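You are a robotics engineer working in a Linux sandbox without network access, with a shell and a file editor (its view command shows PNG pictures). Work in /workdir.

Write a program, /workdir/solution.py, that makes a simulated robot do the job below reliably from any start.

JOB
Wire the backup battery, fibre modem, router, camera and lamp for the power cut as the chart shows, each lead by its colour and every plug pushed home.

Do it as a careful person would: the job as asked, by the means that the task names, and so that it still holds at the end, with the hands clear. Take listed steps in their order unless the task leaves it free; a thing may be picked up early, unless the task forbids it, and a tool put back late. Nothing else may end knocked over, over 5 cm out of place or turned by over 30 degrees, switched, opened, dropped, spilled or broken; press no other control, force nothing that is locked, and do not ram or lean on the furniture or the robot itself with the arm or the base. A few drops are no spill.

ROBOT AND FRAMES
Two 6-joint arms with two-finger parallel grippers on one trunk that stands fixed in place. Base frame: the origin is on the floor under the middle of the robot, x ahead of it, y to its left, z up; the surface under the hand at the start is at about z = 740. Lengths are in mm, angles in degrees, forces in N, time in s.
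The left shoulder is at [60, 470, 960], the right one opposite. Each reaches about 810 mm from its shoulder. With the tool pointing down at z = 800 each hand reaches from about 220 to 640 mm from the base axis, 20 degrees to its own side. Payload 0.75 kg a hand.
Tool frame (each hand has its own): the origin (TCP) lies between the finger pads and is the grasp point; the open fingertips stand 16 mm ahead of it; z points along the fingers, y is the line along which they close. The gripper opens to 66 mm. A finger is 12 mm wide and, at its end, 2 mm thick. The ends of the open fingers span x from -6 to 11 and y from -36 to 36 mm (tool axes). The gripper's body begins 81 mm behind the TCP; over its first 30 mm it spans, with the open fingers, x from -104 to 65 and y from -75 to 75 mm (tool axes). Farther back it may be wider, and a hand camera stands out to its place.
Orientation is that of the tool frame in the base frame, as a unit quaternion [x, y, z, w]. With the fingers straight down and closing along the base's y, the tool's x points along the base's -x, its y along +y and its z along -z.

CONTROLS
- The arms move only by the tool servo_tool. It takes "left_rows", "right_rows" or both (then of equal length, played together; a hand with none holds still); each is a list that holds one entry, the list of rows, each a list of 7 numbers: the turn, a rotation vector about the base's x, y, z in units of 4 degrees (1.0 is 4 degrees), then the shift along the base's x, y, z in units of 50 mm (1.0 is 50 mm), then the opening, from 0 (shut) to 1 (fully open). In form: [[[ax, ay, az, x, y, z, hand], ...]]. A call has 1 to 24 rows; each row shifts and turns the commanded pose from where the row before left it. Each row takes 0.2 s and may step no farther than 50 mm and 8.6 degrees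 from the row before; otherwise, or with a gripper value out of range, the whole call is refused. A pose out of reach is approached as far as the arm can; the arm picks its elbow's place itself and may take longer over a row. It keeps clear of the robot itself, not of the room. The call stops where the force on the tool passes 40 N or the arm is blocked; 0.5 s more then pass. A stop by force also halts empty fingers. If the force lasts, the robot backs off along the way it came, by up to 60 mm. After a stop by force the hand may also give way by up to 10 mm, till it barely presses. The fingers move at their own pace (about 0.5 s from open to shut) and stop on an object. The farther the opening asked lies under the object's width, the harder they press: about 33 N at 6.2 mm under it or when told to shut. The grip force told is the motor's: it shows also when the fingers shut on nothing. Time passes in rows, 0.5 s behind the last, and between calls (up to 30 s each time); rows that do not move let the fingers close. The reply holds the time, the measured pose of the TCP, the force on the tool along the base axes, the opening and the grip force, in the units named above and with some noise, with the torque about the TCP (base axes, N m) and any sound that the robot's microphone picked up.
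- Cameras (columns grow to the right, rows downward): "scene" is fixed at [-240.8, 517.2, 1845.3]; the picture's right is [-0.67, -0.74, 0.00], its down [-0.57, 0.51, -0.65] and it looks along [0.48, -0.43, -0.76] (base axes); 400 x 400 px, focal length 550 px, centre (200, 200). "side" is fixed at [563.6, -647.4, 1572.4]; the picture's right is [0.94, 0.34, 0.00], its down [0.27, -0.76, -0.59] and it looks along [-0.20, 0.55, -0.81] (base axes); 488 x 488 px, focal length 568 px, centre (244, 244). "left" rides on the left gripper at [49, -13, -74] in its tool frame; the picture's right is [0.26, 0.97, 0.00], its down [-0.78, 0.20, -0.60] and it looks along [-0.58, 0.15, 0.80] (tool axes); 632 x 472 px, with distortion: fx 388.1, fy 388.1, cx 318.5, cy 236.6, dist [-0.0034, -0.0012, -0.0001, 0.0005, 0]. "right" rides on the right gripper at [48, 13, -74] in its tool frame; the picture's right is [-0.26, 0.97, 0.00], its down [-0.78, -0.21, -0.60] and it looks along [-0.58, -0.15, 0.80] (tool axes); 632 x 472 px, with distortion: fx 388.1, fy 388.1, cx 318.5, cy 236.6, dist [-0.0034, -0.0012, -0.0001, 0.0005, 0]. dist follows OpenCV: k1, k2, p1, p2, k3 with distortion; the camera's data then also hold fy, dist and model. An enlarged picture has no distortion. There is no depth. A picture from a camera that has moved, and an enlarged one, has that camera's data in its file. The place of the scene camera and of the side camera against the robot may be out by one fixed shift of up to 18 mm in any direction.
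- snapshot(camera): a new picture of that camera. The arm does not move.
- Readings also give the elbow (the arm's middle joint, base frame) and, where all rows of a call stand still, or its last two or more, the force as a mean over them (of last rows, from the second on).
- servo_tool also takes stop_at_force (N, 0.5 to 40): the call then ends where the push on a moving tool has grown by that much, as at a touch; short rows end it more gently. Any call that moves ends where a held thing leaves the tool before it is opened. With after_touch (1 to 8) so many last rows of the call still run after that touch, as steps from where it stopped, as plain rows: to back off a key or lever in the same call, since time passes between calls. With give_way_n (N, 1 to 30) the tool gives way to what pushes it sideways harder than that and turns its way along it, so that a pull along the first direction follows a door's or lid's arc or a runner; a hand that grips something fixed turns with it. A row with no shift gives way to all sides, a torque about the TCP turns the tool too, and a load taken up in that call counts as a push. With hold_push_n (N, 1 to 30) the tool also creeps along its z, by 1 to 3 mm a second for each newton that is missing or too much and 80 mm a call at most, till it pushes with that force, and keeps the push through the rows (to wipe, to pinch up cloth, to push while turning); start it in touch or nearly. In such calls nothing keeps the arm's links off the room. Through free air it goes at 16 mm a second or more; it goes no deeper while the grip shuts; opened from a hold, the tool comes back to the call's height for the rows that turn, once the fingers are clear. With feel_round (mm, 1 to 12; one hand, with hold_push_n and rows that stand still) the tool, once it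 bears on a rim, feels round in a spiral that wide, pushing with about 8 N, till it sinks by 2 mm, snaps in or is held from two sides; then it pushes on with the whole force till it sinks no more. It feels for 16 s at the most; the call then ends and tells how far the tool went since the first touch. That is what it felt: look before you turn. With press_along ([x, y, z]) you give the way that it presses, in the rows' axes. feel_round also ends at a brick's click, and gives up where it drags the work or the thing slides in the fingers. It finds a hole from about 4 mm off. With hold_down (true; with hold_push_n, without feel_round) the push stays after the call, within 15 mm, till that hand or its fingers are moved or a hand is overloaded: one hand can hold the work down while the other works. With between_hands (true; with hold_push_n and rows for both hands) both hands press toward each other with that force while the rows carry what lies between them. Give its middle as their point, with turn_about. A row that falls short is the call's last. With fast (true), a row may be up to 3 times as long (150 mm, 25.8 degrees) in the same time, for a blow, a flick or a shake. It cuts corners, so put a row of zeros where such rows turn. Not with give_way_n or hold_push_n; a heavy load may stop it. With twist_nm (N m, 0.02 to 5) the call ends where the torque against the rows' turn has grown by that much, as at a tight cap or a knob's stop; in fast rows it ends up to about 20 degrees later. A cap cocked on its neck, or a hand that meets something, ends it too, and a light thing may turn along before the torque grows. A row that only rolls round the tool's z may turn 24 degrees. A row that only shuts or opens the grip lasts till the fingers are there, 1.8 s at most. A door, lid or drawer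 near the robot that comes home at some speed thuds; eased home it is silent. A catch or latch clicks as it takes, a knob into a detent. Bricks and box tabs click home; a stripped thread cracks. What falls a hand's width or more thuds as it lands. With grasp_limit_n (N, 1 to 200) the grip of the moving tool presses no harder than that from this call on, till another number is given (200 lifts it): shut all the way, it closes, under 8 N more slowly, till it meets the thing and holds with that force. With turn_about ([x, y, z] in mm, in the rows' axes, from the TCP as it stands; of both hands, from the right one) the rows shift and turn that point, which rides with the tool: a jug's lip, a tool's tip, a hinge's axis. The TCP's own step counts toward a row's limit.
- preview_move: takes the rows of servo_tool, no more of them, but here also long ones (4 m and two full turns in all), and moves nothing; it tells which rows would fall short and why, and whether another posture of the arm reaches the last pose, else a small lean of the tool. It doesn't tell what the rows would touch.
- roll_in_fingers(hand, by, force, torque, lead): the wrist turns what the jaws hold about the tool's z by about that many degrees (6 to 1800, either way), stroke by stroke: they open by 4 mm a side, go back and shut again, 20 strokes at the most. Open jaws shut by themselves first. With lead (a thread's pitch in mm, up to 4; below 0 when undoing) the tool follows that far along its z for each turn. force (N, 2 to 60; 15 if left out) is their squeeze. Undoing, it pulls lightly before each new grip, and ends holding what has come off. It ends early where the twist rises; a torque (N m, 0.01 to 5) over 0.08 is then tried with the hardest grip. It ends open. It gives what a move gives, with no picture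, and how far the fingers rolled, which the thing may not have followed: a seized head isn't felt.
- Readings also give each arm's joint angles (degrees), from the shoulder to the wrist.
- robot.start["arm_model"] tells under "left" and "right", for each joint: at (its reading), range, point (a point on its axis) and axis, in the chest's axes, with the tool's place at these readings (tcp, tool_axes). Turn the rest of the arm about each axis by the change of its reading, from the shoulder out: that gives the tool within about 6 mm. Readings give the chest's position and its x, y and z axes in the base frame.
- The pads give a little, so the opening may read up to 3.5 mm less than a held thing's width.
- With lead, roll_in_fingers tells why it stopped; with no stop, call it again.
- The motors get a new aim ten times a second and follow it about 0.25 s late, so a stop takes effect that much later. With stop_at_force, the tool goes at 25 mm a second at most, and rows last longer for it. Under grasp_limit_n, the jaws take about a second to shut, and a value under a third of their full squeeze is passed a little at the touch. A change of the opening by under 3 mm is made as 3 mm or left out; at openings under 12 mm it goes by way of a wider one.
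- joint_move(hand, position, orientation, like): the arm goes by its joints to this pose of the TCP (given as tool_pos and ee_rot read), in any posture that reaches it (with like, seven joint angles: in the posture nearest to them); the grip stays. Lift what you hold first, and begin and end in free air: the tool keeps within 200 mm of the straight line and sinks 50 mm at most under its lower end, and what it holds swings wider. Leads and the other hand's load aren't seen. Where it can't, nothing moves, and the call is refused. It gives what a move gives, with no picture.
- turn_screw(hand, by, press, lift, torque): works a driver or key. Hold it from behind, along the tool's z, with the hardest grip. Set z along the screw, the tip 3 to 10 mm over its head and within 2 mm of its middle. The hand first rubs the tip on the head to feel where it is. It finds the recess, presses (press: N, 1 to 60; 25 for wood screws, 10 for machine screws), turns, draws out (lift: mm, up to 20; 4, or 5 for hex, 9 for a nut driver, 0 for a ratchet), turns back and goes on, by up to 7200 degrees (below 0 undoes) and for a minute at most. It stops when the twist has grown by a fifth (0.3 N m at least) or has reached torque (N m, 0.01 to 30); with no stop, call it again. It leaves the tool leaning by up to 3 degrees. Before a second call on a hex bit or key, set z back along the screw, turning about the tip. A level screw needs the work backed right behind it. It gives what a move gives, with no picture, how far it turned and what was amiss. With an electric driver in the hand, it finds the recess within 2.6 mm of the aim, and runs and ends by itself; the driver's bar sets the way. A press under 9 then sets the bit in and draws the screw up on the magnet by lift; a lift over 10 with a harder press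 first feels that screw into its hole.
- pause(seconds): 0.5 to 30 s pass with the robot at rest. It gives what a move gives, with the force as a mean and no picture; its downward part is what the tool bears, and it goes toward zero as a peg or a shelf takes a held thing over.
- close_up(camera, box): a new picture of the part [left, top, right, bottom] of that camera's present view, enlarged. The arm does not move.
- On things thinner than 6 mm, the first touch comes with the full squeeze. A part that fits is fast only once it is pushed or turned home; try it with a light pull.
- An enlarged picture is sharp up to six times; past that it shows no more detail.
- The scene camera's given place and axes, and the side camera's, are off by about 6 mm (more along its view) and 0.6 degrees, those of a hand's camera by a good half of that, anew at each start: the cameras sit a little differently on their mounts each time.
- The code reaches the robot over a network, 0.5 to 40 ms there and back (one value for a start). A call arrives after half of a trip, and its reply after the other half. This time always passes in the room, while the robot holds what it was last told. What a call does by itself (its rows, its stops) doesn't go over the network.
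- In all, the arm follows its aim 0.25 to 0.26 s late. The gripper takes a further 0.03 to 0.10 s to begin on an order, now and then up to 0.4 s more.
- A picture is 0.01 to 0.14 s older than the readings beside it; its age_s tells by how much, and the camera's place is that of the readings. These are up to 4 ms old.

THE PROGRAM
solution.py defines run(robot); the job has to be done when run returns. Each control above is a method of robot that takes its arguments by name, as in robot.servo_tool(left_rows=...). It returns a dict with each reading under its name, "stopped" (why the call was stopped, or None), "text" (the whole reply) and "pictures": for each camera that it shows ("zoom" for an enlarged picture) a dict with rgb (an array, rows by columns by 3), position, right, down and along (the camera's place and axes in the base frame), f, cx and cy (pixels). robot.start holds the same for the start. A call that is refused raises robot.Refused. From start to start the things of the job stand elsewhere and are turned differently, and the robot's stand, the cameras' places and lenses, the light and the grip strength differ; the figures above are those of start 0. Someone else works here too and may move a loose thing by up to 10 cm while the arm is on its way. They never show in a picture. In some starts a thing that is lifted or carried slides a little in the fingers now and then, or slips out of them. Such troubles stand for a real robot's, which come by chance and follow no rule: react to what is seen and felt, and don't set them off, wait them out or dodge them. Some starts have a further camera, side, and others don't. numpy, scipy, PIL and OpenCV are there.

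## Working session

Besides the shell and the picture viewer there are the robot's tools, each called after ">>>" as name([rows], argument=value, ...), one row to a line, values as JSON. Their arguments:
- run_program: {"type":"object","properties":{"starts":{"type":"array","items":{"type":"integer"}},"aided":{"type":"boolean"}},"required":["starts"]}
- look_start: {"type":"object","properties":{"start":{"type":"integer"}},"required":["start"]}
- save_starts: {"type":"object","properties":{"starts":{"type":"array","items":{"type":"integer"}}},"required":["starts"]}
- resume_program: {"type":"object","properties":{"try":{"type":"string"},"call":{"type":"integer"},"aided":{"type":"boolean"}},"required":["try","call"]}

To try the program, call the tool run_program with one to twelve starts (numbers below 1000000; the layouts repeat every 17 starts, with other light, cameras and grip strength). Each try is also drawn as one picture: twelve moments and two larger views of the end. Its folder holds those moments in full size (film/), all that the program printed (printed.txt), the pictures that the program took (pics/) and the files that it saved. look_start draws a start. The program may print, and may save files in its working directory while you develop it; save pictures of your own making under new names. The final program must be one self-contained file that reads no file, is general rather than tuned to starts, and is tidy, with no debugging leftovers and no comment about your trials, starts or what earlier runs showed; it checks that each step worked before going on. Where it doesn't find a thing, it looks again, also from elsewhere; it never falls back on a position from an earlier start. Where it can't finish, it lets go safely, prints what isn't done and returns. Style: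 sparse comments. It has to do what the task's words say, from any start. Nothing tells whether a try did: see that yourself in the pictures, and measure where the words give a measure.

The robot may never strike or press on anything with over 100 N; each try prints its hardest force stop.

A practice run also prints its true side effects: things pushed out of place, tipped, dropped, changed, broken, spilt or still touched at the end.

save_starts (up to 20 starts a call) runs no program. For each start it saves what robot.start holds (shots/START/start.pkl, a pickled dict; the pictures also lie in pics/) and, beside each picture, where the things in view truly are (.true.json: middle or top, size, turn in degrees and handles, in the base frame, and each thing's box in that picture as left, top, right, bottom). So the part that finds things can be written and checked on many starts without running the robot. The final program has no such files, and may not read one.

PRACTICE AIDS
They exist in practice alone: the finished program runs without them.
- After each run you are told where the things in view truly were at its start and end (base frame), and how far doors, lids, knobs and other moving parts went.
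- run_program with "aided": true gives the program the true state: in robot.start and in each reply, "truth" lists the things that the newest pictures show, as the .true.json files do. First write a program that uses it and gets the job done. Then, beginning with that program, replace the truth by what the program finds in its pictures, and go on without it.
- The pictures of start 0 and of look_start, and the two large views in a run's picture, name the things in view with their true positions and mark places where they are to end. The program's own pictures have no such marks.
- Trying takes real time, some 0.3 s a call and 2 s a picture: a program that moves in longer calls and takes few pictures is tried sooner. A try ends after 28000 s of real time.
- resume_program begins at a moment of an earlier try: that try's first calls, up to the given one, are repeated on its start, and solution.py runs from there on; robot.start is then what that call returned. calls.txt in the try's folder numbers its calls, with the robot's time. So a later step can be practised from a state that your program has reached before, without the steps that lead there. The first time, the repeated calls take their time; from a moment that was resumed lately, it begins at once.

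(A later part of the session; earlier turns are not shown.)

```bash
cd /workdir && cat src/f_plan.py
```

```text
# back: from the plug's front to the fingertips; rise: their height over its underside; flip: 180 to face the cable
Hold = namedtuple('Hold', 'back pitch roll rise flip play')
# spot: where to lay the plug instead of plugging it in; foot: where to lay the far plug if the whole lead is lifted;
# release: the hold at the spot, which is rolled so that a tipped plug comes to lie flat
Plan = namedtuple('Plan', 'cost arm plug hold socket spot foot release', defaults=(None,) * 3)
FINGERTIP = np.array([3.5, 0, 16])
FIRM_HOLDS = [Hold(back, pitch, roll, .7, 0, play) for back in (12, 9, 16) for pitch in (25, 20, 30, 15, 35, 40, 45)
              for roll in (0, -10, 10) for play in (6, 3)]
PLAIN_HOLDS = [hold for hold in FIRM_HOLDS if (hold.back, hold.roll, hold.play) == (12, 0, 6)]
LOOSE_HOLDS = [Hold(back, pitch, roll, rise, flip, play)
               for back, rise in ((12, .7), (5, .7), (18, .7), (12, 4.3), (30, .3), (42, 0)) for pitch in (10, -10, 30)
               for roll in (0, -15, 15, -30, 30) for flip in (0, 180) for play in (6, 3)]
BOOT_HOLDS = [Hold(30, pitch, roll, .3, 0, play) for pitch in (10, -10, 30) for roll in (0, -20, 20, -30, 30, -40, 40) for play in (6, 3)]
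ASKEW, TIPPED, MOST_ROLL = 12, 35, 45
REACH_ACROSS = 85
MOST_STRIKES = 3
CAUGHT = 80


def held_width(kind, hold):
    length, width, _ = KINDS[kind].body
    return width if hold.back < length + 3 else 6 if hold.back < length + 14 else 4


def opening_for(kind, hold):
    return held_width(kind, hold) + 2 * hold.play


def meets(plug, hold):
    """Whether the higher of two slanted fingers still meets the plug as they shut."""
    height, width = height_of(plug), held_width(plug.kind, hold)
    return hold.rise + (width + hold.play) * abs(np.sin(np.radians(hold.roll))) < min(height, (height + width) / 2, 10) - 2.5


def grasp_pose(plug, hold):
    """The tool's pose for a hold on a plug that lies on the table."""
    forward = plug.pose.R[:, 0]
    slope = np.degrees(np.arcsin(forward[2])) * (hold.back < 25) * (-1 if hold.flip else 1)
    axes = hand_axes(plug.pose.yaw + hold.flip, hold.pitch + slope, hold.roll)
    above = hold.rise + 5 * abs(axes[2, 0]) + opening_for(plug.kind, hold) / 2 * abs(axes[2, 1])
    return Pose(plug.pose([-hold.back, 0, 0]) + UP * (above - height_of(plug) / 2) - axes @ FINGERTIP, axes)


def nominal_in_hand(kind, hold):
    """A plug's pose in the tool's frame once the fingers have squared it."""
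    plug = Plug(1, None, kind, Pose(np.zeros(3), np.eye(3)))
    return grasp_pose(plug, hold._replace(roll=0)).inverse()


def gate_pose(arm, mouth, in_hand):
    """The tool's pose before a socket from which the camera sees its mouth, and the held plug against the bare board."""
    behind, _, above = in_hand.local(arm.mount.p)
    rise = np.clip(75 * (above - 5) / -behind - 26, -5, 20)
    return (mouth @ in_hand.inverse()).shifted(mouth.R @ [-75, -17 * arm.sign, rise])


def backed_off(tool, distance):
    return tool.shifted(-tool.R[:, 2] * distance)


def cheapest(plans):
    return min(filter(None, plans), key=lambda plan: plan.cost, default=None)


def strip(pose, along, across):
    """Points on both sides of a pose's x axis, 1 mm apart unless the ranges give a step."""
    x, y = np.meshgrid(np.arange(*along), np.r_[np.arange(*across), -np.arange(*across)], indexing='ij')
    return pose(np.stack([x, y, 0 * x], -1))


def pieces(mask, least_area):
    _, numbers, stats, _ = cv2.connectedComponentsWithStats(mask.astype(np.uint8))
    return numbers * (stats[numbers, cv2.CC_STAT_AREA] >= least_area)


class Planner:
    """Chooses from the map of the table what to do next, with which arm and by which hold."""

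    def __init__(self, board):
        self.board, self.known = board, {}
        self.labels = self.loop_distance = self.crowding = self.on_top = None
        self.setbacks, self.steps, self.strikes = [], Counter(), Counter()

    def study(self, colour):
        """Works out how far each cell is from the loops of the other plugged leads, and how crowded it is."""
        others = (self.labels >= 0) & (self.labels != COLOURS.index(colour))
        loops = others & np.isin(self.labels, [COLOURS.index(socket.colour) for socket in self.board.filled])
        loops &= pieces(cv2.dilate(loops.astype(np.uint8), disc(3)), 600) > 0
        self.loop_distance = np.minimum(cv2.distanceTransform((~loops).astype(np.uint8), cv2.DIST_L2, 3), 40)
        self.crowding = sum(100 * cv2.blur(others.astype(np.float32), size) for size in ((49, 35), (97, 67)))
        self.crowding += 40 - self.loop_distance

    def cells(self, image, points, outside=UNSEEN):
        index = (self.board.pose.local(points)[..., :2] - ZONE[0::2]).round().astype(int)
        inside = ((index >= 0) & (index < image.shape)).all(-1)
        index = np.clip(index, 0, np.array(image.shape) - 1)
        return np.where(inside, image[index[..., 0], index[..., 1]], outside)

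    def patch(self, pose, along, across):
        return self.cells(self.labels, strip(pose, along, across))

    def near_loop(self, pose, along, half_width):
        return self.cells(self.loop_distance, strip(pose, along, (.5, half_width)), 40).min() < 3

    def covered(self, plug, hold):
        """Whether a loop lies on the part of a plug that would stand out ahead of the fingers."""
        kind = KINDS[plug.kind]
        return self.near_loop(plug.pose, (-hold.back, kind.tip[0]), kind.body[1] / 2)

    def pieces_of(self, colour):
        return pieces((self.labels == COLOURS.index(colour)) | (self.labels == SHADED) & (colour == 'black'), 40)

    def unbroken(self, plugs):
        """Whether the map shows a lead all the way from plug to plug, so that nothing lies over it."""
        first, second = self.cells(self.pieces_of(plugs[0].colour), [plug.pose([-12, 0, 0]) for plug in plugs])
        return first == second > 0

    def trapped(self, plug):
        """Whether a plug has slid under a loop, which then cuts its lead in two on the map."""
        parts = self.pieces_of(plug.colour)
        own = parts == max(1, np.median(self.cells(parts, strip(plug.pose, (-20, 0), (.5, 4)))))
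        ends = [cv2.dilate(part.astype(np.uint8), disc(5)) > 0 for part in (own, (parts > 0) & ~own)]
        cuts = ends[0] & ends[1] & (self.loop_distance == 0)
        return self.cells(cuts, strip(plug.pose, (-110, -8), (.5, 50)), False).any()

    def outlook(self, pose, first):
        """A cost for where a plug is dragged or pushed to when the other end of its lead goes into a socket."""
        drag = np.linalg.norm(pose.p - self.board.mouth(first).p) + 55 - LEAD_LENGTHS[first.colour]
        rest = -drag if drag > 0 else min(-drag / 4, 30)
        along = np.r_[rest - np.array([40, 15, -10]), np.linspace(0, rest, 4) - 12]
        costs = self.cells(self.crowding, pose(np.outer(along, [1, 0, 0])), 50)
        return costs[:3].mean() + costs[3:].mean() / 3 + abs(rest) / 20

    def lying(self, plug, x, y, yaw):
        return self.board.pose @ Pose([x, y, KINDS[plug.kind].body[2] / 2], heading(yaw))

    def clutter(self, plug, hold):
        """A cost for the other cables that the fingers would land on or pinch; loops count most."""
        half, own = held_width(plug.kind, hold) / 2, COLOURS.index(plug.colour)
        on_top, middle, beside = (self.patch(plug.pose, (-hold.back - 6, -hold.back + 7), across)
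                                  for across in ((.5, half - 1), (.5, half + 3), (half + 3, half + hold.play + 3.5)))
        area = ((middle >= 0) & (middle != own)).sum() + (beside >= 0).sum()
        if hold.rise > 4:
            area = .1 * area + ((on_top >= 0) & (on_top != own)).sum()
        caught = self.near_loop(plug.pose, (-hold.back - 8, -hold.back + 9), half + hold.play + 3)
        return area + CAUGHT * caught + 20 * self.covered(plug, hold) + 150 * ((on_top == own).mean() < .25)

    def strain(self, arm, tools, opening, needed=3., own=None):
        """A cost for poses near the arm's limits or near an obstacle; infinite if there is no room."""
        slack = min(arm.slack(tool) for tool in tools)
        room = min(clearance(self.board, tool, opening, own=own) for tool in tools) if slack > 0 else 0
        if slack <= 0 or room < needed or np.ptp([arm.solve(tool)[3] for tool in tools]) > np.radians(70):
            return np.inf
        return max(0, 12 - slack) + max(0, 7 - room)

    def plugging_strain(self, arm, socket, hold):
        key = arm.side, socket, hold.back, hold.pitch, frozenset(self.board.filled)
            mouth, in_hand = self.board.mouth(socket), nominal_in_hand(socket.kind, hold)
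            home = mouth @ in_hand.inverse()
            ways = [home, home.shifted(mouth.R[:, 0] * -30), gate_pose(arm, mouth, in_hand)]
            self.known[key] = self.strain(arm, ways, KINDS[socket.kind].body[1] + 6, 1.5, socket)

    def picking_strain(self, arm, plug, hold):
        tool = grasp_pose(plug, hold)
        ways = [tool, backed_off(tool, 30), backed_off(tool, 30).shifted(UP * 30)]
        return self.strain(arm, ways, opening_for(plug.kind, hold))

    def twists(self, arm, plug, hold, goal, release):
        """Whether carrying a plug to a pose would put a turn into its cable."""
        return arm.long_way_round(grasp_pose(plug, hold), grasp_pose(plug._replace(pose=goal), release))

    def convenient(self, spot, socket):
        """Whether some arm can take a plug from a spot to its socket with room to spare, even if it lies a little turned."""
        key = socket, *spot.p.round(), round(spot.yaw), frozenset(self.board.filled)
            plugs = [Plug(1, socket.colour, socket.kind, spot.varied(np.r_[0, 0, 0, 0, 0, yaw])) for yaw in (0, -15, 15)]
            self.known[key] = any(self.plugging_strain(arm, socket, hold) < 12
                                  and all(self.picking_strain(arm, plug, hold) < 8 for plug in plugs)
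                                  for arm in self.board.arms for hold in PLAIN_HOLDS)

    def penalty(self, socket, arm, hold):
        """A cost for doing again what has failed before."""
        return sum(8 * ((failed.arm, failed.hold.back) == (arm, hold.back)) + 4 * (failed.hold.pitch == hold.pitch)
                   for failed in self.setbacks if failed.socket == socket)

    def ranked(self, plug, socket, arms, holds, awkwardness):
        """Arms and holds with what they cost before the reach is checked, cheapest first."""
        clutter, options = {}, []
        for arm, hold in itertools.product(arms, [hold for hold in holds if meets(plug, hold)]):
            key = hold.back, hold.rise, hold.play
            if key not in clutter:
                clutter[key] = self.clutter(plug, hold)
            options.append((awkwardness(hold) + clutter[key] + self.penalty(socket, arm, hold), arm, hold))
        return sorted(options, key=lambda option: option[0])

    def direct(self, plug, socket, arms, limit=35.):
        """A plan to take a plug straight to its socket."""
        def awkwardness(hold):
            return abs(hold.back - 12) + abs(hold.pitch - 25) / 3 + abs(hold.roll) + 6 - hold.play

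        holds = [hold for hold in FIRM_HOLDS if KINDS[plug.kind].round or not hold.roll]
        best = Plan(limit, None, plug, None, socket)
        for cost, arm, hold in self.ranked(plug, socket, arms, holds, awkwardness):
            cost += self.plugging_strain(arm, socket, hold) if cost < best.cost else 0
            cost += self.picking_strain(arm, plug, hold) if cost < best.cost else 0
            if cost < best.cost and not self.twists(arm, plug, hold, self.board.mouth(socket), hold._replace(roll=0)):
                best = best._replace(cost=cost, arm=arm, hold=hold)
        return best if best.arm else None

    def loose_holds(self, plug, socket, arm, flips=(0, 180)):
        """The best few plans for taking a plug that is only to be moved, cheapest first."""
        def awkwardness(hold):
            return (abs(hold.back - 12) / 3 + abs(hold.pitch - 15) / 8 + abs(hold.roll) / 4 + hold.rise * 2 + hold.flip / 30
                    + 6 - hold.play)

        holds = [hold for hold in LOOSE_HOLDS if hold.flip in flips]
        if abs(plug.roll) > TIPPED:
            holds = [hold for hold in BOOT_HOLDS if abs(folded(hold.roll - plug.roll)) < MOST_ROLL + 12]
        ranked = self.ranked(plug, socket, [arm], holds, awkwardness)
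        plans = (Plan(cost + self.picking_strain(arm, plug, hold), arm, plug, hold, socket) for cost, _, hold in ranked)
        return sorted(itertools.islice((plan for plan in plans if plan.cost < np.inf), 8), key=lambda plan: plan.cost)

    def put_at(self, plans, spot, foot=None):
        """The cheapest of some plans when the plug is to be laid down at a spot."""
        for plan in plans:
            release, laid = plan.hold, plan.plug._replace(pose=spot, roll=0)
            if abs(plan.plug.roll) > TIPPED:
                roll = np.clip(folded(plan.hold.roll - plan.plug.roll), -MOST_ROLL, MOST_ROLL)
                release = plan.hold._replace(roll=roll, rise=2 + abs(plan.hold.pitch) / 8, play=3)
            strain = self.picking_strain(plan.arm, laid, release)
            if strain < 8 and (foot or not self.twists(plan.arm, plan.plug, plan.hold, spot, release)):
                return plan._replace(cost=plan.cost + strain, spot=spot, foot=foot, release=release)
        return None

    def spots(self, plug, socket):
        """Free places for a plug with a cost for each, cheapest first."""
        own, start, mouth = COLOURS.index(plug.colour), self.board.pose.inverse() @ plug.pose, self.board.mouth(socket)
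        anchors = [self.board.mouth(other)([-35, 0, 0]) for other in self.plugged(plug.colour)]
        places = []
        for x, y, yaw in itertools.product(range(-190, -60, 15), range(-400, 360, 20), range(-90, 91, 30)):
            spot, moved = self.lying(plug, x, y, yaw), np.hypot(x - start.p[0], y - start.p[1])
            taut = any(np.linalg.norm(spot([-35, 0, 0]) - anchor) > LEAD_LENGTHS[plug.colour] - 115 for anchor in anchors)
            if 25 < moved < 420 and not taut:
                cells, turned = self.patch(spot, (-40, 20, 2), (1, 22, 2)), abs((yaw - start.yaw + 180) % 360 - 180)
                crowding = ((cells >= 0) & (cells != own)).sum() / 3 + (cells == UNSEEN).mean() * 20
                crowding += self.cells(self.crowding, spot([-12, 0, 0]), 50) / 2
                places.append((crowding + moved / 25 + turned / 15 + np.linalg.norm(spot.p - mouth.p) / 50, spot))
        return sorted(places, key=lambda place: place[0])

    def shifting(self, plans):
        """Completes one of some plans for taking a plug with a place nearby where it is easy to take."""
        for cost, spot in self.spots(plans[0].plug, plans[0].socket) if plans else []:
            plan = self.put_at(plans, spot)
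            if plan and self.convenient(spot, plan.socket):
                return plan._replace(cost=plan.cost + cost)
        return None

    def lanes(self, plan, near, far):
        """Where an arm can lay a lead out toward the other side: a cost, the held plug's place and the far plug's."""
        span, way = LEAD_LENGTHS[plan.plug.colour], -plan.arm.sign
        last, lanes = way * REACH_ACROSS - self.board.pose.p[1], []
        for x, y, slant in itertools.product(range(-200, -109, 10), range(-420, 361, 20), range(-60, 61, 20)):
            slack = max(0, way * (y - last) + span)
            end = np.array([x + slant + .5 * slack, y + way * (span - slack)])
            if slack < 240 and -220 <= end[0] <= -100 and -420 < end[1] < 360:
                spot = self.lying(plan.plug, *end, way * (90 - min(slack / 2, 70)))
                foot = self.lying(plan.plug, x, y, -90 * way)
                at_spot, at_foot = self.cells(self.crowding, [spot([-12, 0, 0]), foot([-20, 0, 0])], 50)
                cost = min(at_spot + self.outlook(foot, near), at_foot + self.outlook(spot, far)) + (at_spot + at_foot) / 4
                lanes.append((cost + slack / 4 + (abs(x + 160) + abs(end[0] + 160)) / 30, spot, foot))
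        return sorted(lanes, key=lambda lane: lane[0])

    def laying(self, plans):
        """Completes one of some plans for taking a plug with a lane for its whole lead."""
        if not plans:
            return None
        socket = plans[0].socket
        near, far = sorted((socket, mate_of(socket)), key=lambda end: plans[0].arm.sign * place_of(end))
        extra = 45 * (near.kind != socket.kind) + 10 * sum(failed.socket == socket for failed in self.setbacks)
        for cost, spot, foot in self.lanes(plans[0], near, far):
            plan = self.convenient(foot, far) and self.convenient(spot, near) and self.put_at(plans, spot, foot)
            if plan:
                return plan._replace(cost=plan.cost + cost + extra)
        return None

    def regrips(self, plug, socket):
        """Plans for taking hold of a plug in its socket, cheapest first."""
        plans = [Plan(self.plugging_strain(arm, socket, hold) + abs(hold.pitch - 25) / 3 + self.penalty(socket, arm, hold),
                      arm, plug, hold, socket) for arm in self.board.arms for hold in PLAIN_HOLDS]
        return sorted((plan for plan in plans if plan.cost < np.inf), key=lambda plan: plan.cost)

    def plugged(self, colour):
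        return [socket for socket in SOCKETS if socket.colour == colour and socket in self.board.filled]

    def pairs(self, colour):
        """A lead's plugs on the table with the sockets that they are meant for, from left to right."""
        sockets = [socket for socket in SOCKETS if socket.colour == colour and socket not in self.board.filled]
        plugs = find_plugs(self.labels, colour, self.board)[:len(sockets)]
        if len({socket.kind for socket in sockets}) == 2:
            plugs.sort(key=lambda plug: -(self.patch(plug.pose, (-22, 0), (.5, 10)) == COLOURS.index(colour)).sum())
            sockets = sockets if len(plugs) == 2 else [socket for socket in sockets for plug in plugs if plug.kind == socket.kind]
        elif len(plugs) == len(sockets):
            plugs.sort(key=lambda plug: -plug.pose.p[1])
        else:
            sockets = sockets[::1 if plugs and plugs[0].pose.yaw > 0 else -1]
        return [(plug._replace(kind=socket.kind), socket) for plug, socket in zip(plugs, sockets)]

    def first_end(self, colour, pairs):
        """Lays a lead out afresh unless it lies on top, the right way round and so that both ends will be easy to take."""
        plugs, arms = [plug for plug, _ in pairs], self.board.arms
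        plans = filter(None, (self.direct(plug, socket, arms) for plug, socket in pairs))
        plan = cheapest(plan._replace(cost=plan.cost + sum(self.outlook(plug.pose, plan.socket) for plug in plugs
                                                           if plug is not plan.plug)) for plan in plans)
        easy = len(plugs) == 2 and plan and plan.cost < 40 and self.unbroken(plugs)
        backward = len(plugs) == 2 and plugs[0].pose.p[1] < plugs[1].pose.p[1] and self.steps[colour] < 8
        if backward or self.strikes[colour] >= MOST_STRIKES or not (easy or colour == self.on_top):
            return cheapest(self.laying(self.loose_holds(plug, socket, arm, [0])) for plug, socket in pairs for arm in arms)
        return plan

    def second_end(self, colour, pairs, first):
        """Takes a lead's second plug to its socket or to a better place. If it is caught, the lead is begun anew."""
        arms = self.board.arms
        if colour == self.on_top and self.strikes[colour] < MOST_STRIKES:
            if not pairs:
                return None
            plug, socket = pairs[0]
            plan = self.direct(plug, socket, arms) or cheapest(self.shifting(self.loose_holds(plug, socket, arm)) for arm in arms)
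            if plan and plan.cost < CAUGHT and not self.trapped(plug):
                return plan
        regrips = self.regrips(Plug(1, colour, first.kind, self.board.mouth(first)), first)
        return cheapest(self.laying([plan for plan in regrips if plan.arm is arm]) for arm in arms)

    def plan_for(self, colour):
        self.study(colour)
        pairs, plugged = self.pairs(colour), self.plugged(colour)
        print('   lead', colour, self.strikes[colour], [(round(plug.score, 2), plug.kind, *self.board.pose.local(plug.pose.p)[:2].round().tolist(), round(plug.pose.yaw)) for plug, _ in pairs])  #D
        if plugged:
            return self.second_end(colour, pairs, plugged[0])
        return self.first_end(colour, pairs) or cheapest(self.shifting(self.loose_holds(plug, socket, arm))
                                                         for plug, socket in pairs for arm in self.board.arms)

    def next_plan(self):
        """Finishes a lead before the next, and takes those near the board before loops hang over them."""
        def begun(colour):
            return colour == self.on_top or bool(self.plugged(colour))

        def turn_of(colour):
            rows = np.r_[0, np.nonzero(self.labels == COLOURS.index(colour))[0]]
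            return self.steps[colour] // 12, colour != self.on_top, not begun(colour), -np.percentile(rows, 70)

        for colour in sorted((colour for colour in COLOURS if len(self.plugged(colour)) < 2), key=turn_of):
            plan = self.plan_for(colour)
            if plan or begun(colour):
                self.steps[colour] += 1
                self.strikes[colour] += 1
                self.on_top = colour if colour == self.on_top else None
                return plan
        return None

    def revised(self, plan, plug):
        """A plan of the same sort for a plug that has been seen from close by."""
        self.study(plug.colour)
        arm, socket = plan.arm, plan.socket if plug.kind == plan.socket.kind else mate_of(plan.socket)
        if (plan.foot or socket != plan.socket) and abs(plug.roll) <= TIPPED:
            return self.laying(self.loose_holds(plug, socket, arm, [0]))
        ready = abs(plug.roll) < ASKEW and (plan.spot is None or plug.colour == self.on_top)
        plan = ready and self.direct(plug, socket, [arm], 42) or self.shifting(self.loose_holds(plug, socket, arm))
        return None if plan and plan.cost >= CAUGHT and self.plugged(plug.colour) else plan
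```

```bash
cd /workdir && sed -n 1,270p src/g_job.py
```

```text
SURVEY_SHIFTS = [(0, 0), (45, 65), (-60, -45), (20, -30), (-30, 30)]
AIM_SHIFTS = [(0, .15), (0, .8), (0, -.5), (.6, .3), (-.6, .3), (0, 1.3)]
PUSH_FORCES = [1.5, 3, 5, 7, 9, *range(12, 35, 2)]
# how far ahead of its far plug and how high a lead is held while it is laid down, as shares of its length, and the pitch
LAYING_ARC = [(.06, .97, 70), (.35, .86, 55), (.62, .66, 40), (.82, .4, 22)]
HOME_GAP = 2.2
MOST_STEPS = 70


class Job:
    def __init__(self, robot):
        self.robot = robot
        self.arms = [Arm(robot, side) for side in ('left', 'right')]
        self.board, self.active = Board(self.arms), self.arms[1]
        self.planner, self.plan, self.unchecked = Planner(self.board), None, []
        self.engaged, self.touched, self.fruitless = False, False, 0

    def travel(self, arm, goal, margin=12., step=35.):
        """Moves through free air, by a detour up and away from the board if the straight way is not clear."""
        def room(tool):
            return clearance(self.board, tool, max(arm.opening, arm.width), arm.load)

        self.use(arm)
        start = arm.tool()
        margin, lowest = min(margin, room(start) - 2, room(goal) - 2), min(start.p[2], goal.p[2]) - 12
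        for back, up in ((0, 0), (40, 10), (0, 50), (80, 30), (50, 90), (-40, 50), (110, 70), (0, 140), (90, 160)):
            aside = self.board.pose.R @ [-back, 0, up]
            detour = [pose.shifted(aside) for pose in (start, goal) if back + up and arm.slack(pose.shifted(aside)) > 0]
            path = arm.route(detour + [goal], step)
            if all(tool.p[2] > lowest and room(tool) > margin for tool in map(arm.tool, path)):
                return arm.follow(path)
        raise Trouble(f'no clear way for the {arm.side} arm')

    def park(self, arm):
        arm.opening, rest = FULL_OPENING, Pose([300, 350 * arm.sign, NOMINAL_TABLE + 240], hand_axes(0, 0))
        if self.board.pose is None:
            arm.move(rest)
        else:
            self.travel(arm, rest)

    def use(self, arm):
        if self.active is not arm:
            self.park(self.active)
            self.active = arm

    def find_board(self, arm):
        self.use(arm)
        for y, x, pitch in ((150, 270, 15), (80, 270, 15), (220, 270, 15), (120, 330, 15), (20, 250, 12), (150, 230, 5), (-40, 270, 12)):
            arm.move(Pose([x, y * arm.sign, NOMINAL_TABLE + 165], hand_axes(-10 * arm.sign, pitch)))
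            view = arm.look()
            if self.board.find(view):
                return view
        raise Trouble(f'the {arm.side} camera does not find the devices')

    def calibration_poses(self, arm, count):
        """Safe poses that look at the sockets, with joint angles as different as can be."""
        random, poses = np.random.default_rng(0), []
        for y, distance, yaw, pitch, roll in random.uniform((-60, 140, -55, -10, -35), (300, 260, 55, 40, 35), (900, 5)):
            axes = self.board.pose.R @ hand_axes(yaw, pitch, roll)
            pose = arm.aim(self.board.pose([0, y * arm.sign, SOCKET_HEIGHT]), distance, axes, 6)
            sight = self.board.pose.R.T @ pose.R @ arm.mount.R[:, 2]
            if (sight[0] > .6 and sight[2] < -.25 and pose.p[1] * arm.sign > -60 and pose.p[0] > 230 and arm.slack(pose) > 8
                    and pose(hand_points(FULL_OPENING))[:, 2].min() > NOMINAL_TABLE + 50 and clearance(self.board, pose, FULL_OPENING) > 35):
                poses.append(pose)
        angles = np.array([arm.solve(pose) for pose in poses]) * [1.5, 2, 1.5, .7, 1.5, .7]
        chosen = [np.linalg.norm(angles - angles.mean(0), axis=1).argmin()]
        while len(chosen) < count:
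            chosen.append(np.linalg.norm(angles[:, None] - angles[chosen], axis=2).min(1).argmax())
        order = [chosen.pop(0)]
        while chosen:
            order.append(chosen.pop(np.linalg.norm(angles[chosen] - angles[order[-1]], axis=1).argmin()))
        return [poses[k] for k in order]

    def calibrate(self, arm):
        views = [self.find_board(arm)]
        for pose in self.calibration_poses(arm, 14):
            self.travel(arm, pose, 25)
            views.append(arm.look())
            self.board.observe(views[-1], 16)
            self.board.adjust()
        for view in views:
            view.update()
            self.board.observe(view, 4)
        self.board.adjust()
        print('rms', np.sqrt(np.mean(self.board.fit.fun[:-52] ** 2)) * .5, len(self.board.sightings), self.board.state)  #D

    def viewpoint(self, target, distance, arms, yaw=0., pitch=-20.):
        """The arm and pose nearest to a wish from which the camera looks down on a target."""
        options = [(abs(turned) / 10 + abs(raised) / 5 + abs(rolled) / 4 + farther * 30 + 2 * (arm is not self.active), arm,
                    arm.aim(target, distance * (1 + farther), hand_axes(yaw + turned, pitch + raised, rolled)))
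                   for turned in (0, -15, 15, -30, 30, -50, 50, -90, 90) for raised in (0, 10, 20, 32) for rolled in (0, -15, 15)
                   for farther in (0, .25) for arm in arms]
        best = np.inf, None, None
        for cost, arm, pose in sorted(options, key=lambda option: option[0]):
            if cost >= best[0]:
                break
            slack = arm.slack(pose)
            if (slack > 2 and cost + max(0, 12 - slack) < best[0] and clearance(self.board, pose, FULL_OPENING) > 12
                    and pose(hand_points(FULL_OPENING))[:, 2].min() > self.board.pose.p[2] + 55):
                best = cost + max(0, 12 - slack), arm, pose
        return best[1:] if best[1] else None

    def look_from(self, station, points=None):
        """Takes a picture from a viewpoint, enlarged to the points if there are any."""
        if station is None:
            raise Trouble('a place cannot be looked at')
        arm, pose = station
        self.use(arm)
        arm.opening = FULL_OPENING
        self.travel(arm, pose, step=42)
        arm.resync()
        return arm.look() if points is None else arm.zoom(points)

    def survey(self, shift):
        """Maps the table in front of the board."""
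        stations = [self.viewpoint(self.board.pose([shift[0] - 125, y + shift[1], 0]), 270, self.arms) for y in range(-410, 401, 135)]
        stations = sorted(filter(None, stations), key=lambda station: abs(station[1].p[1]) if station[0] is self.active else 2000 - abs(station[1].p[1]))
        grid = self.board.pose(zone_grid(0))
        whole, nearest = np.full(grid.shape[:2], UNSEEN, np.int8), np.full(grid.shape[:2], np.inf)
        for station in stations:
            view = self.look_from(station)
            labels, distance = label_table(view, self.board), np.linalg.norm(grid - view.camera.p, axis=-1)
            better = (labels != UNSEEN) & (distance < nearest)
            whole[better], nearest[better] = labels[better], distance[better]
        self.planner.labels = whole
        show_map(self)  #D

    def inspect(self, plan):
        """Looks at a plug from close above, if need be from several sides. Returns the picture and the plug."""
        arm, expected = plan.arm, plan.plug
        best, plug = None, expected._replace(score=.33)
        free = [socket for socket in (plan.socket, mate_of(plan.socket)) if socket not in self.board.filled]
        kinds = dict.fromkeys(socket.kind for socket in free)
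        for turned, arms in ((0, [arm]), (70, [arm]), (-70, [arm]), (0, self.arms)):
            station = self.viewpoint(expected.pose([-12, 0, 0]), 160, arms, expected.pose.yaw + plan.hold.flip + turned)
            if station and plug.score < .55:
                view = self.look_from(station, expected.pose(corners((-58, 32, -35, 35, 0, 0))))
                found = find_plugs(label_table(view, self.board, 2.5), plug.colour, self.board)
                guesses = [near for near in found if np.linalg.norm(near.pose.p - expected.pose.p) < 30][:1] + [expected]
                for kind, guess in itertools.product(kinds, guesses):
                    if plug.score < .8:
                        fitted = fit_lying([view], resting(guess, kind=kind), LYING_SPREAD, (6, 4, 2.5, 1.5, .8))
                        if fitted.score > plug.score + (.05 if kind == plug.kind else .12):
                            best, plug = view, fitted
        if best is None:
            raise Trouble(f'the {plug.colour} plug is no longer where it was')
        labels = label_table(best, self.board)
        self.planner.labels = np.where(labels == UNSEEN, self.planner.labels, labels)
        return best, plug

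    def revise(self, plug):
        plan = self.planner.revised(self.plan, plug)
        if plan is None:
            raise Trouble(f'there is no room to take the {plug.colour} plug')
        self.plan = plan
        print('PLAN', self.robot.calls, self.plan.socket, round(self.plan.cost), self.plan.arm.side, tuple(self.plan.hold), self.plan.spot and self.board.pose.local(self.plan.spot.p), *([self.board.pose.local(self.plan.foot.p), 'LAY'] if self.plan.foot else []))  #D
        if abs(plug.roll) > ASKEW: print('   ROLL', round(plug.roll), plan.release and round(plan.release.roll))  #D

    def hover(self, plan, above):
        """Brings the open fingers over a plug and measures it from there as well."""
        arm, plug = plan.arm, plan.plug
        arm.opening = opening_for(plug.kind, plan.hold)
        self.travel(arm, backed_off(grasp_pose(plug, plan.hold), 30))
        close = arm.zoom(plug.pose(corners((-KINDS[plug.kind].body[0] - 14, 12, -13, 13, -10, 10))))
        views, doubt = ([above, close], 2) if above.arm is arm else ([close], .7)
        plug = fit_lying(views, plug, np.array([2, 2, doubt, 4, 5, 4]), (4, 2.5, 1.5, .8))
        if plug.score < .25:
            raise Trouble(f'the {plug.colour} plug is not where it was')
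        return plug

    def close_on(self, plan):
        """Goes down round a plug and shuts. Returns the plug's pose in the tool's frame."""
        arm, plug, tool = plan.arm, plan.plug, grasp_pose(plan.plug, plan.hold)
        self.engaged = self.touched = True
        arm.move(backed_off(tool, 21))
        arm.glide(FINGERTIP, tool(FINGERTIP), tool.R[:, 2], (15, 10, 6, 3.5, 1.5, 0))
        print('   at grasp', tool.local(arm.tool()(FINGERTIP)) - FINGERTIP, np.degrees(turn_between(tool.R, arm.tool().R)))  #D
        arm.grip(0)
        width = held_width(plug.kind, plan.hold)
        print('   grip', arm.width, width)  #D
        if not max(width - 2.9, 1.2) < arm.width < width + 1.5:
            raise Trouble(f'the fingers did not shut on the sides of the {plug.colour} plug')
        lying = arm.tool().inverse() @ plug.pose
        forward, across = unit(lying.R[:, 0] * [1, 0, 1]), np.array([0, np.sign(lying.R[1, 1]), 0])
        in_hand = Pose(lying.p * [1, 0, 1], np.transpose([forward, across, np.cross(forward, across)]))
        arm.load = in_hand(corners((0, KINDS[plug.kind].tip[0], -6, 6, -4, 4)))
        return in_hand

    def pick(self, plan):
        arm, plug, hold = plan.arm, plan.plug, plan.hold
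        in_hand = self.close_on(plan)
        print('   plug at', self.board.pose.local(plug.pose.p), 'in hand', in_hand.p)  #D
        if plan.spot is None and arm.width > held_width(plug.kind, hold):
            self.planner.strikes[plug.colour] = MOST_STRIKES
            raise Trouble(f'the {plug.colour} plug lies askew')
        drawn = arm.tool().shifted(UP * 2 - heading(plug.pose.yaw)[:, 0] * (hold.back + 20))
        if self.planner.covered(plug, hold) and arm.slack(drawn) > 0 and clearance(self.board, drawn, arm.width) > 2:
            print('   DRAWN')  #D
            arm.move(drawn, step=10)
        raised = backed_off(arm.tool(), 30)
        arm.move(raised, raised.shifted(UP * 30), step=15)
        return in_hand

    def dangle(self, arm, in_hand, point, yaw, pitch, step):
        """Moves as near as can be to a wish for where a held plug's cable starts to hang and how the plug points."""
        changes = itertools.product((0, 30, -30), range(0, 330, 20), (0, -15, 15, -30, 30, -50, 50, -80, 80), (0, -15, 15, -30, 30, 45))
        for dx, dy, turned, raised in sorted(changes, key=lambda change: np.abs(change) @ (1 / np.array([8, 12, 3, 10]))):
            cable = self.board.pose @ Pose(np.add(point, [dx, dy * arm.sign, 0]), heading(yaw + turned, pitch + raised))
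            tool = cable @ Pose([50, 0, 0], np.eye(3)) @ in_hand.inverse()
            if arm.slack(tool) > 7 and clearance(self.board, tool, arm.width) > 20:
                print('   dangle', np.round(point), round(yaw), pitch, (dx, dy, turned, raised))  #D
                return self.travel(arm, tool, step=step)
        raise Trouble(f'the {arm.side} arm cannot lift the lead clear')

    def lay_out(self, plan, in_hand):
        """Draws a lead up and out from under all others, and lays it on top of them without a twist."""
        arm, length = plan.arm, LEAD_LENGTHS[plan.plug.colour] - 45
        start, foot, spot = (self.board.pose.inverse() @ pose for pose in (plan.plug.pose, plan.foot, plan.spot))
        below, inward = np.array([np.clip(start.p[0] - 30, -190, -140), start.p[1], 0]), -90 * arm.sign
        for height, share, pitch in ((170, .15, 20), (length - 90, .4, 45), (length + 50, .6, 60)):
            yaw = np.clip(start.yaw, -90, 90) * (1 - share) + inward * share
            self.dangle(arm, in_hand, below + UP * height, yaw, pitch, 20)
        self.dangle(arm, in_hand, foot.p + UP * (length + 45), inward, 70, 15)
        self.robot.pause(seconds=4)
        way = spot.p - foot.p
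        for ahead, height, pitch in LAYING_ARC:
            point = foot.p + unit(way) * min(ahead * length, np.linalg.norm(way) + 20) + UP * height * length
            self.dangle(arm, in_hand, point, inward, pitch, 14)

    def carry(self, plan, in_hand):
        """Carries a plug toward its socket, over the other leads as far as its cable allows."""
        arm, mate = plan.arm, mate_of(plan.socket)
        start, gate = arm.tool(), gate_pose(arm, self.board.mouth(plan.socket), in_hand)
        for share in (.1, .5, .9):
            tool = start.toward(gate, share)
            tail = tool(in_hand([-35, 0, 0])) - self.board.mouth(mate)([-35, 0, 0])
            room = np.sqrt(max((LEAD_LENGTHS[plan.plug.colour] - 105) ** 2 - tail[:2] @ tail[:2], 0))
            tool = tool.shifted(UP * max((min(room, 130) if mate in self.board.filled else 60) - tail[2], 0))
            if arm.slack(tool) > 3 and clearance(self.board, tool, arm.width, arm.load) > 15:
                self.travel(arm, tool, step=25)

    def let_go(self, arm):
        arm.grip(max(arm.opening, arm.width + 14))
        arm.load, self.engaged, tool = np.zeros((0, 3)), False, arm.tool()
        for away in (backed_off(tool, 38), backed_off(tool, 25), tool.shifted(UP * 30)):
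            if arm.handy(away) and arm.slack(away) > 0:
                return arm.move(away, step=14)

    def lay_down(self, plan):
        arm, tool = plan.arm, grasp_pose(plan.plug._replace(pose=plan.spot, roll=0), plan.release)
        self.travel(arm, backed_off(tool, 30).shifted(UP * 30), step=25)
        arm.move(backed_off(tool, 21), step=15)
        arm.glide(FINGERTIP, tool(FINGERTIP), tool.R[:, 2], (13, 7, 3, .5))
        self.let_go(arm)

    def free_hand(self):
        """After a failed step, lays down what is carried and takes the fingers clear."""
        arm = self.active
        depth, _, height = self.board.pose.local(arm.tool()(FINGERTIP))
        if self.plan and len(arm.load) and arm.width > 1.2 and depth < -35 and height > 12:
            plans = (self.planner.put_at([self.plan], spot) for _, spot in self.planner.spots(self.plan.plug, self.plan.socket))
            for plan in itertools.islice(filter(None, plans), 1):
                try:
                    self.lay_down(plan)
                except Trouble as trouble:
                    print(trouble)
        if self.engaged:
            self.let_go(arm)
```

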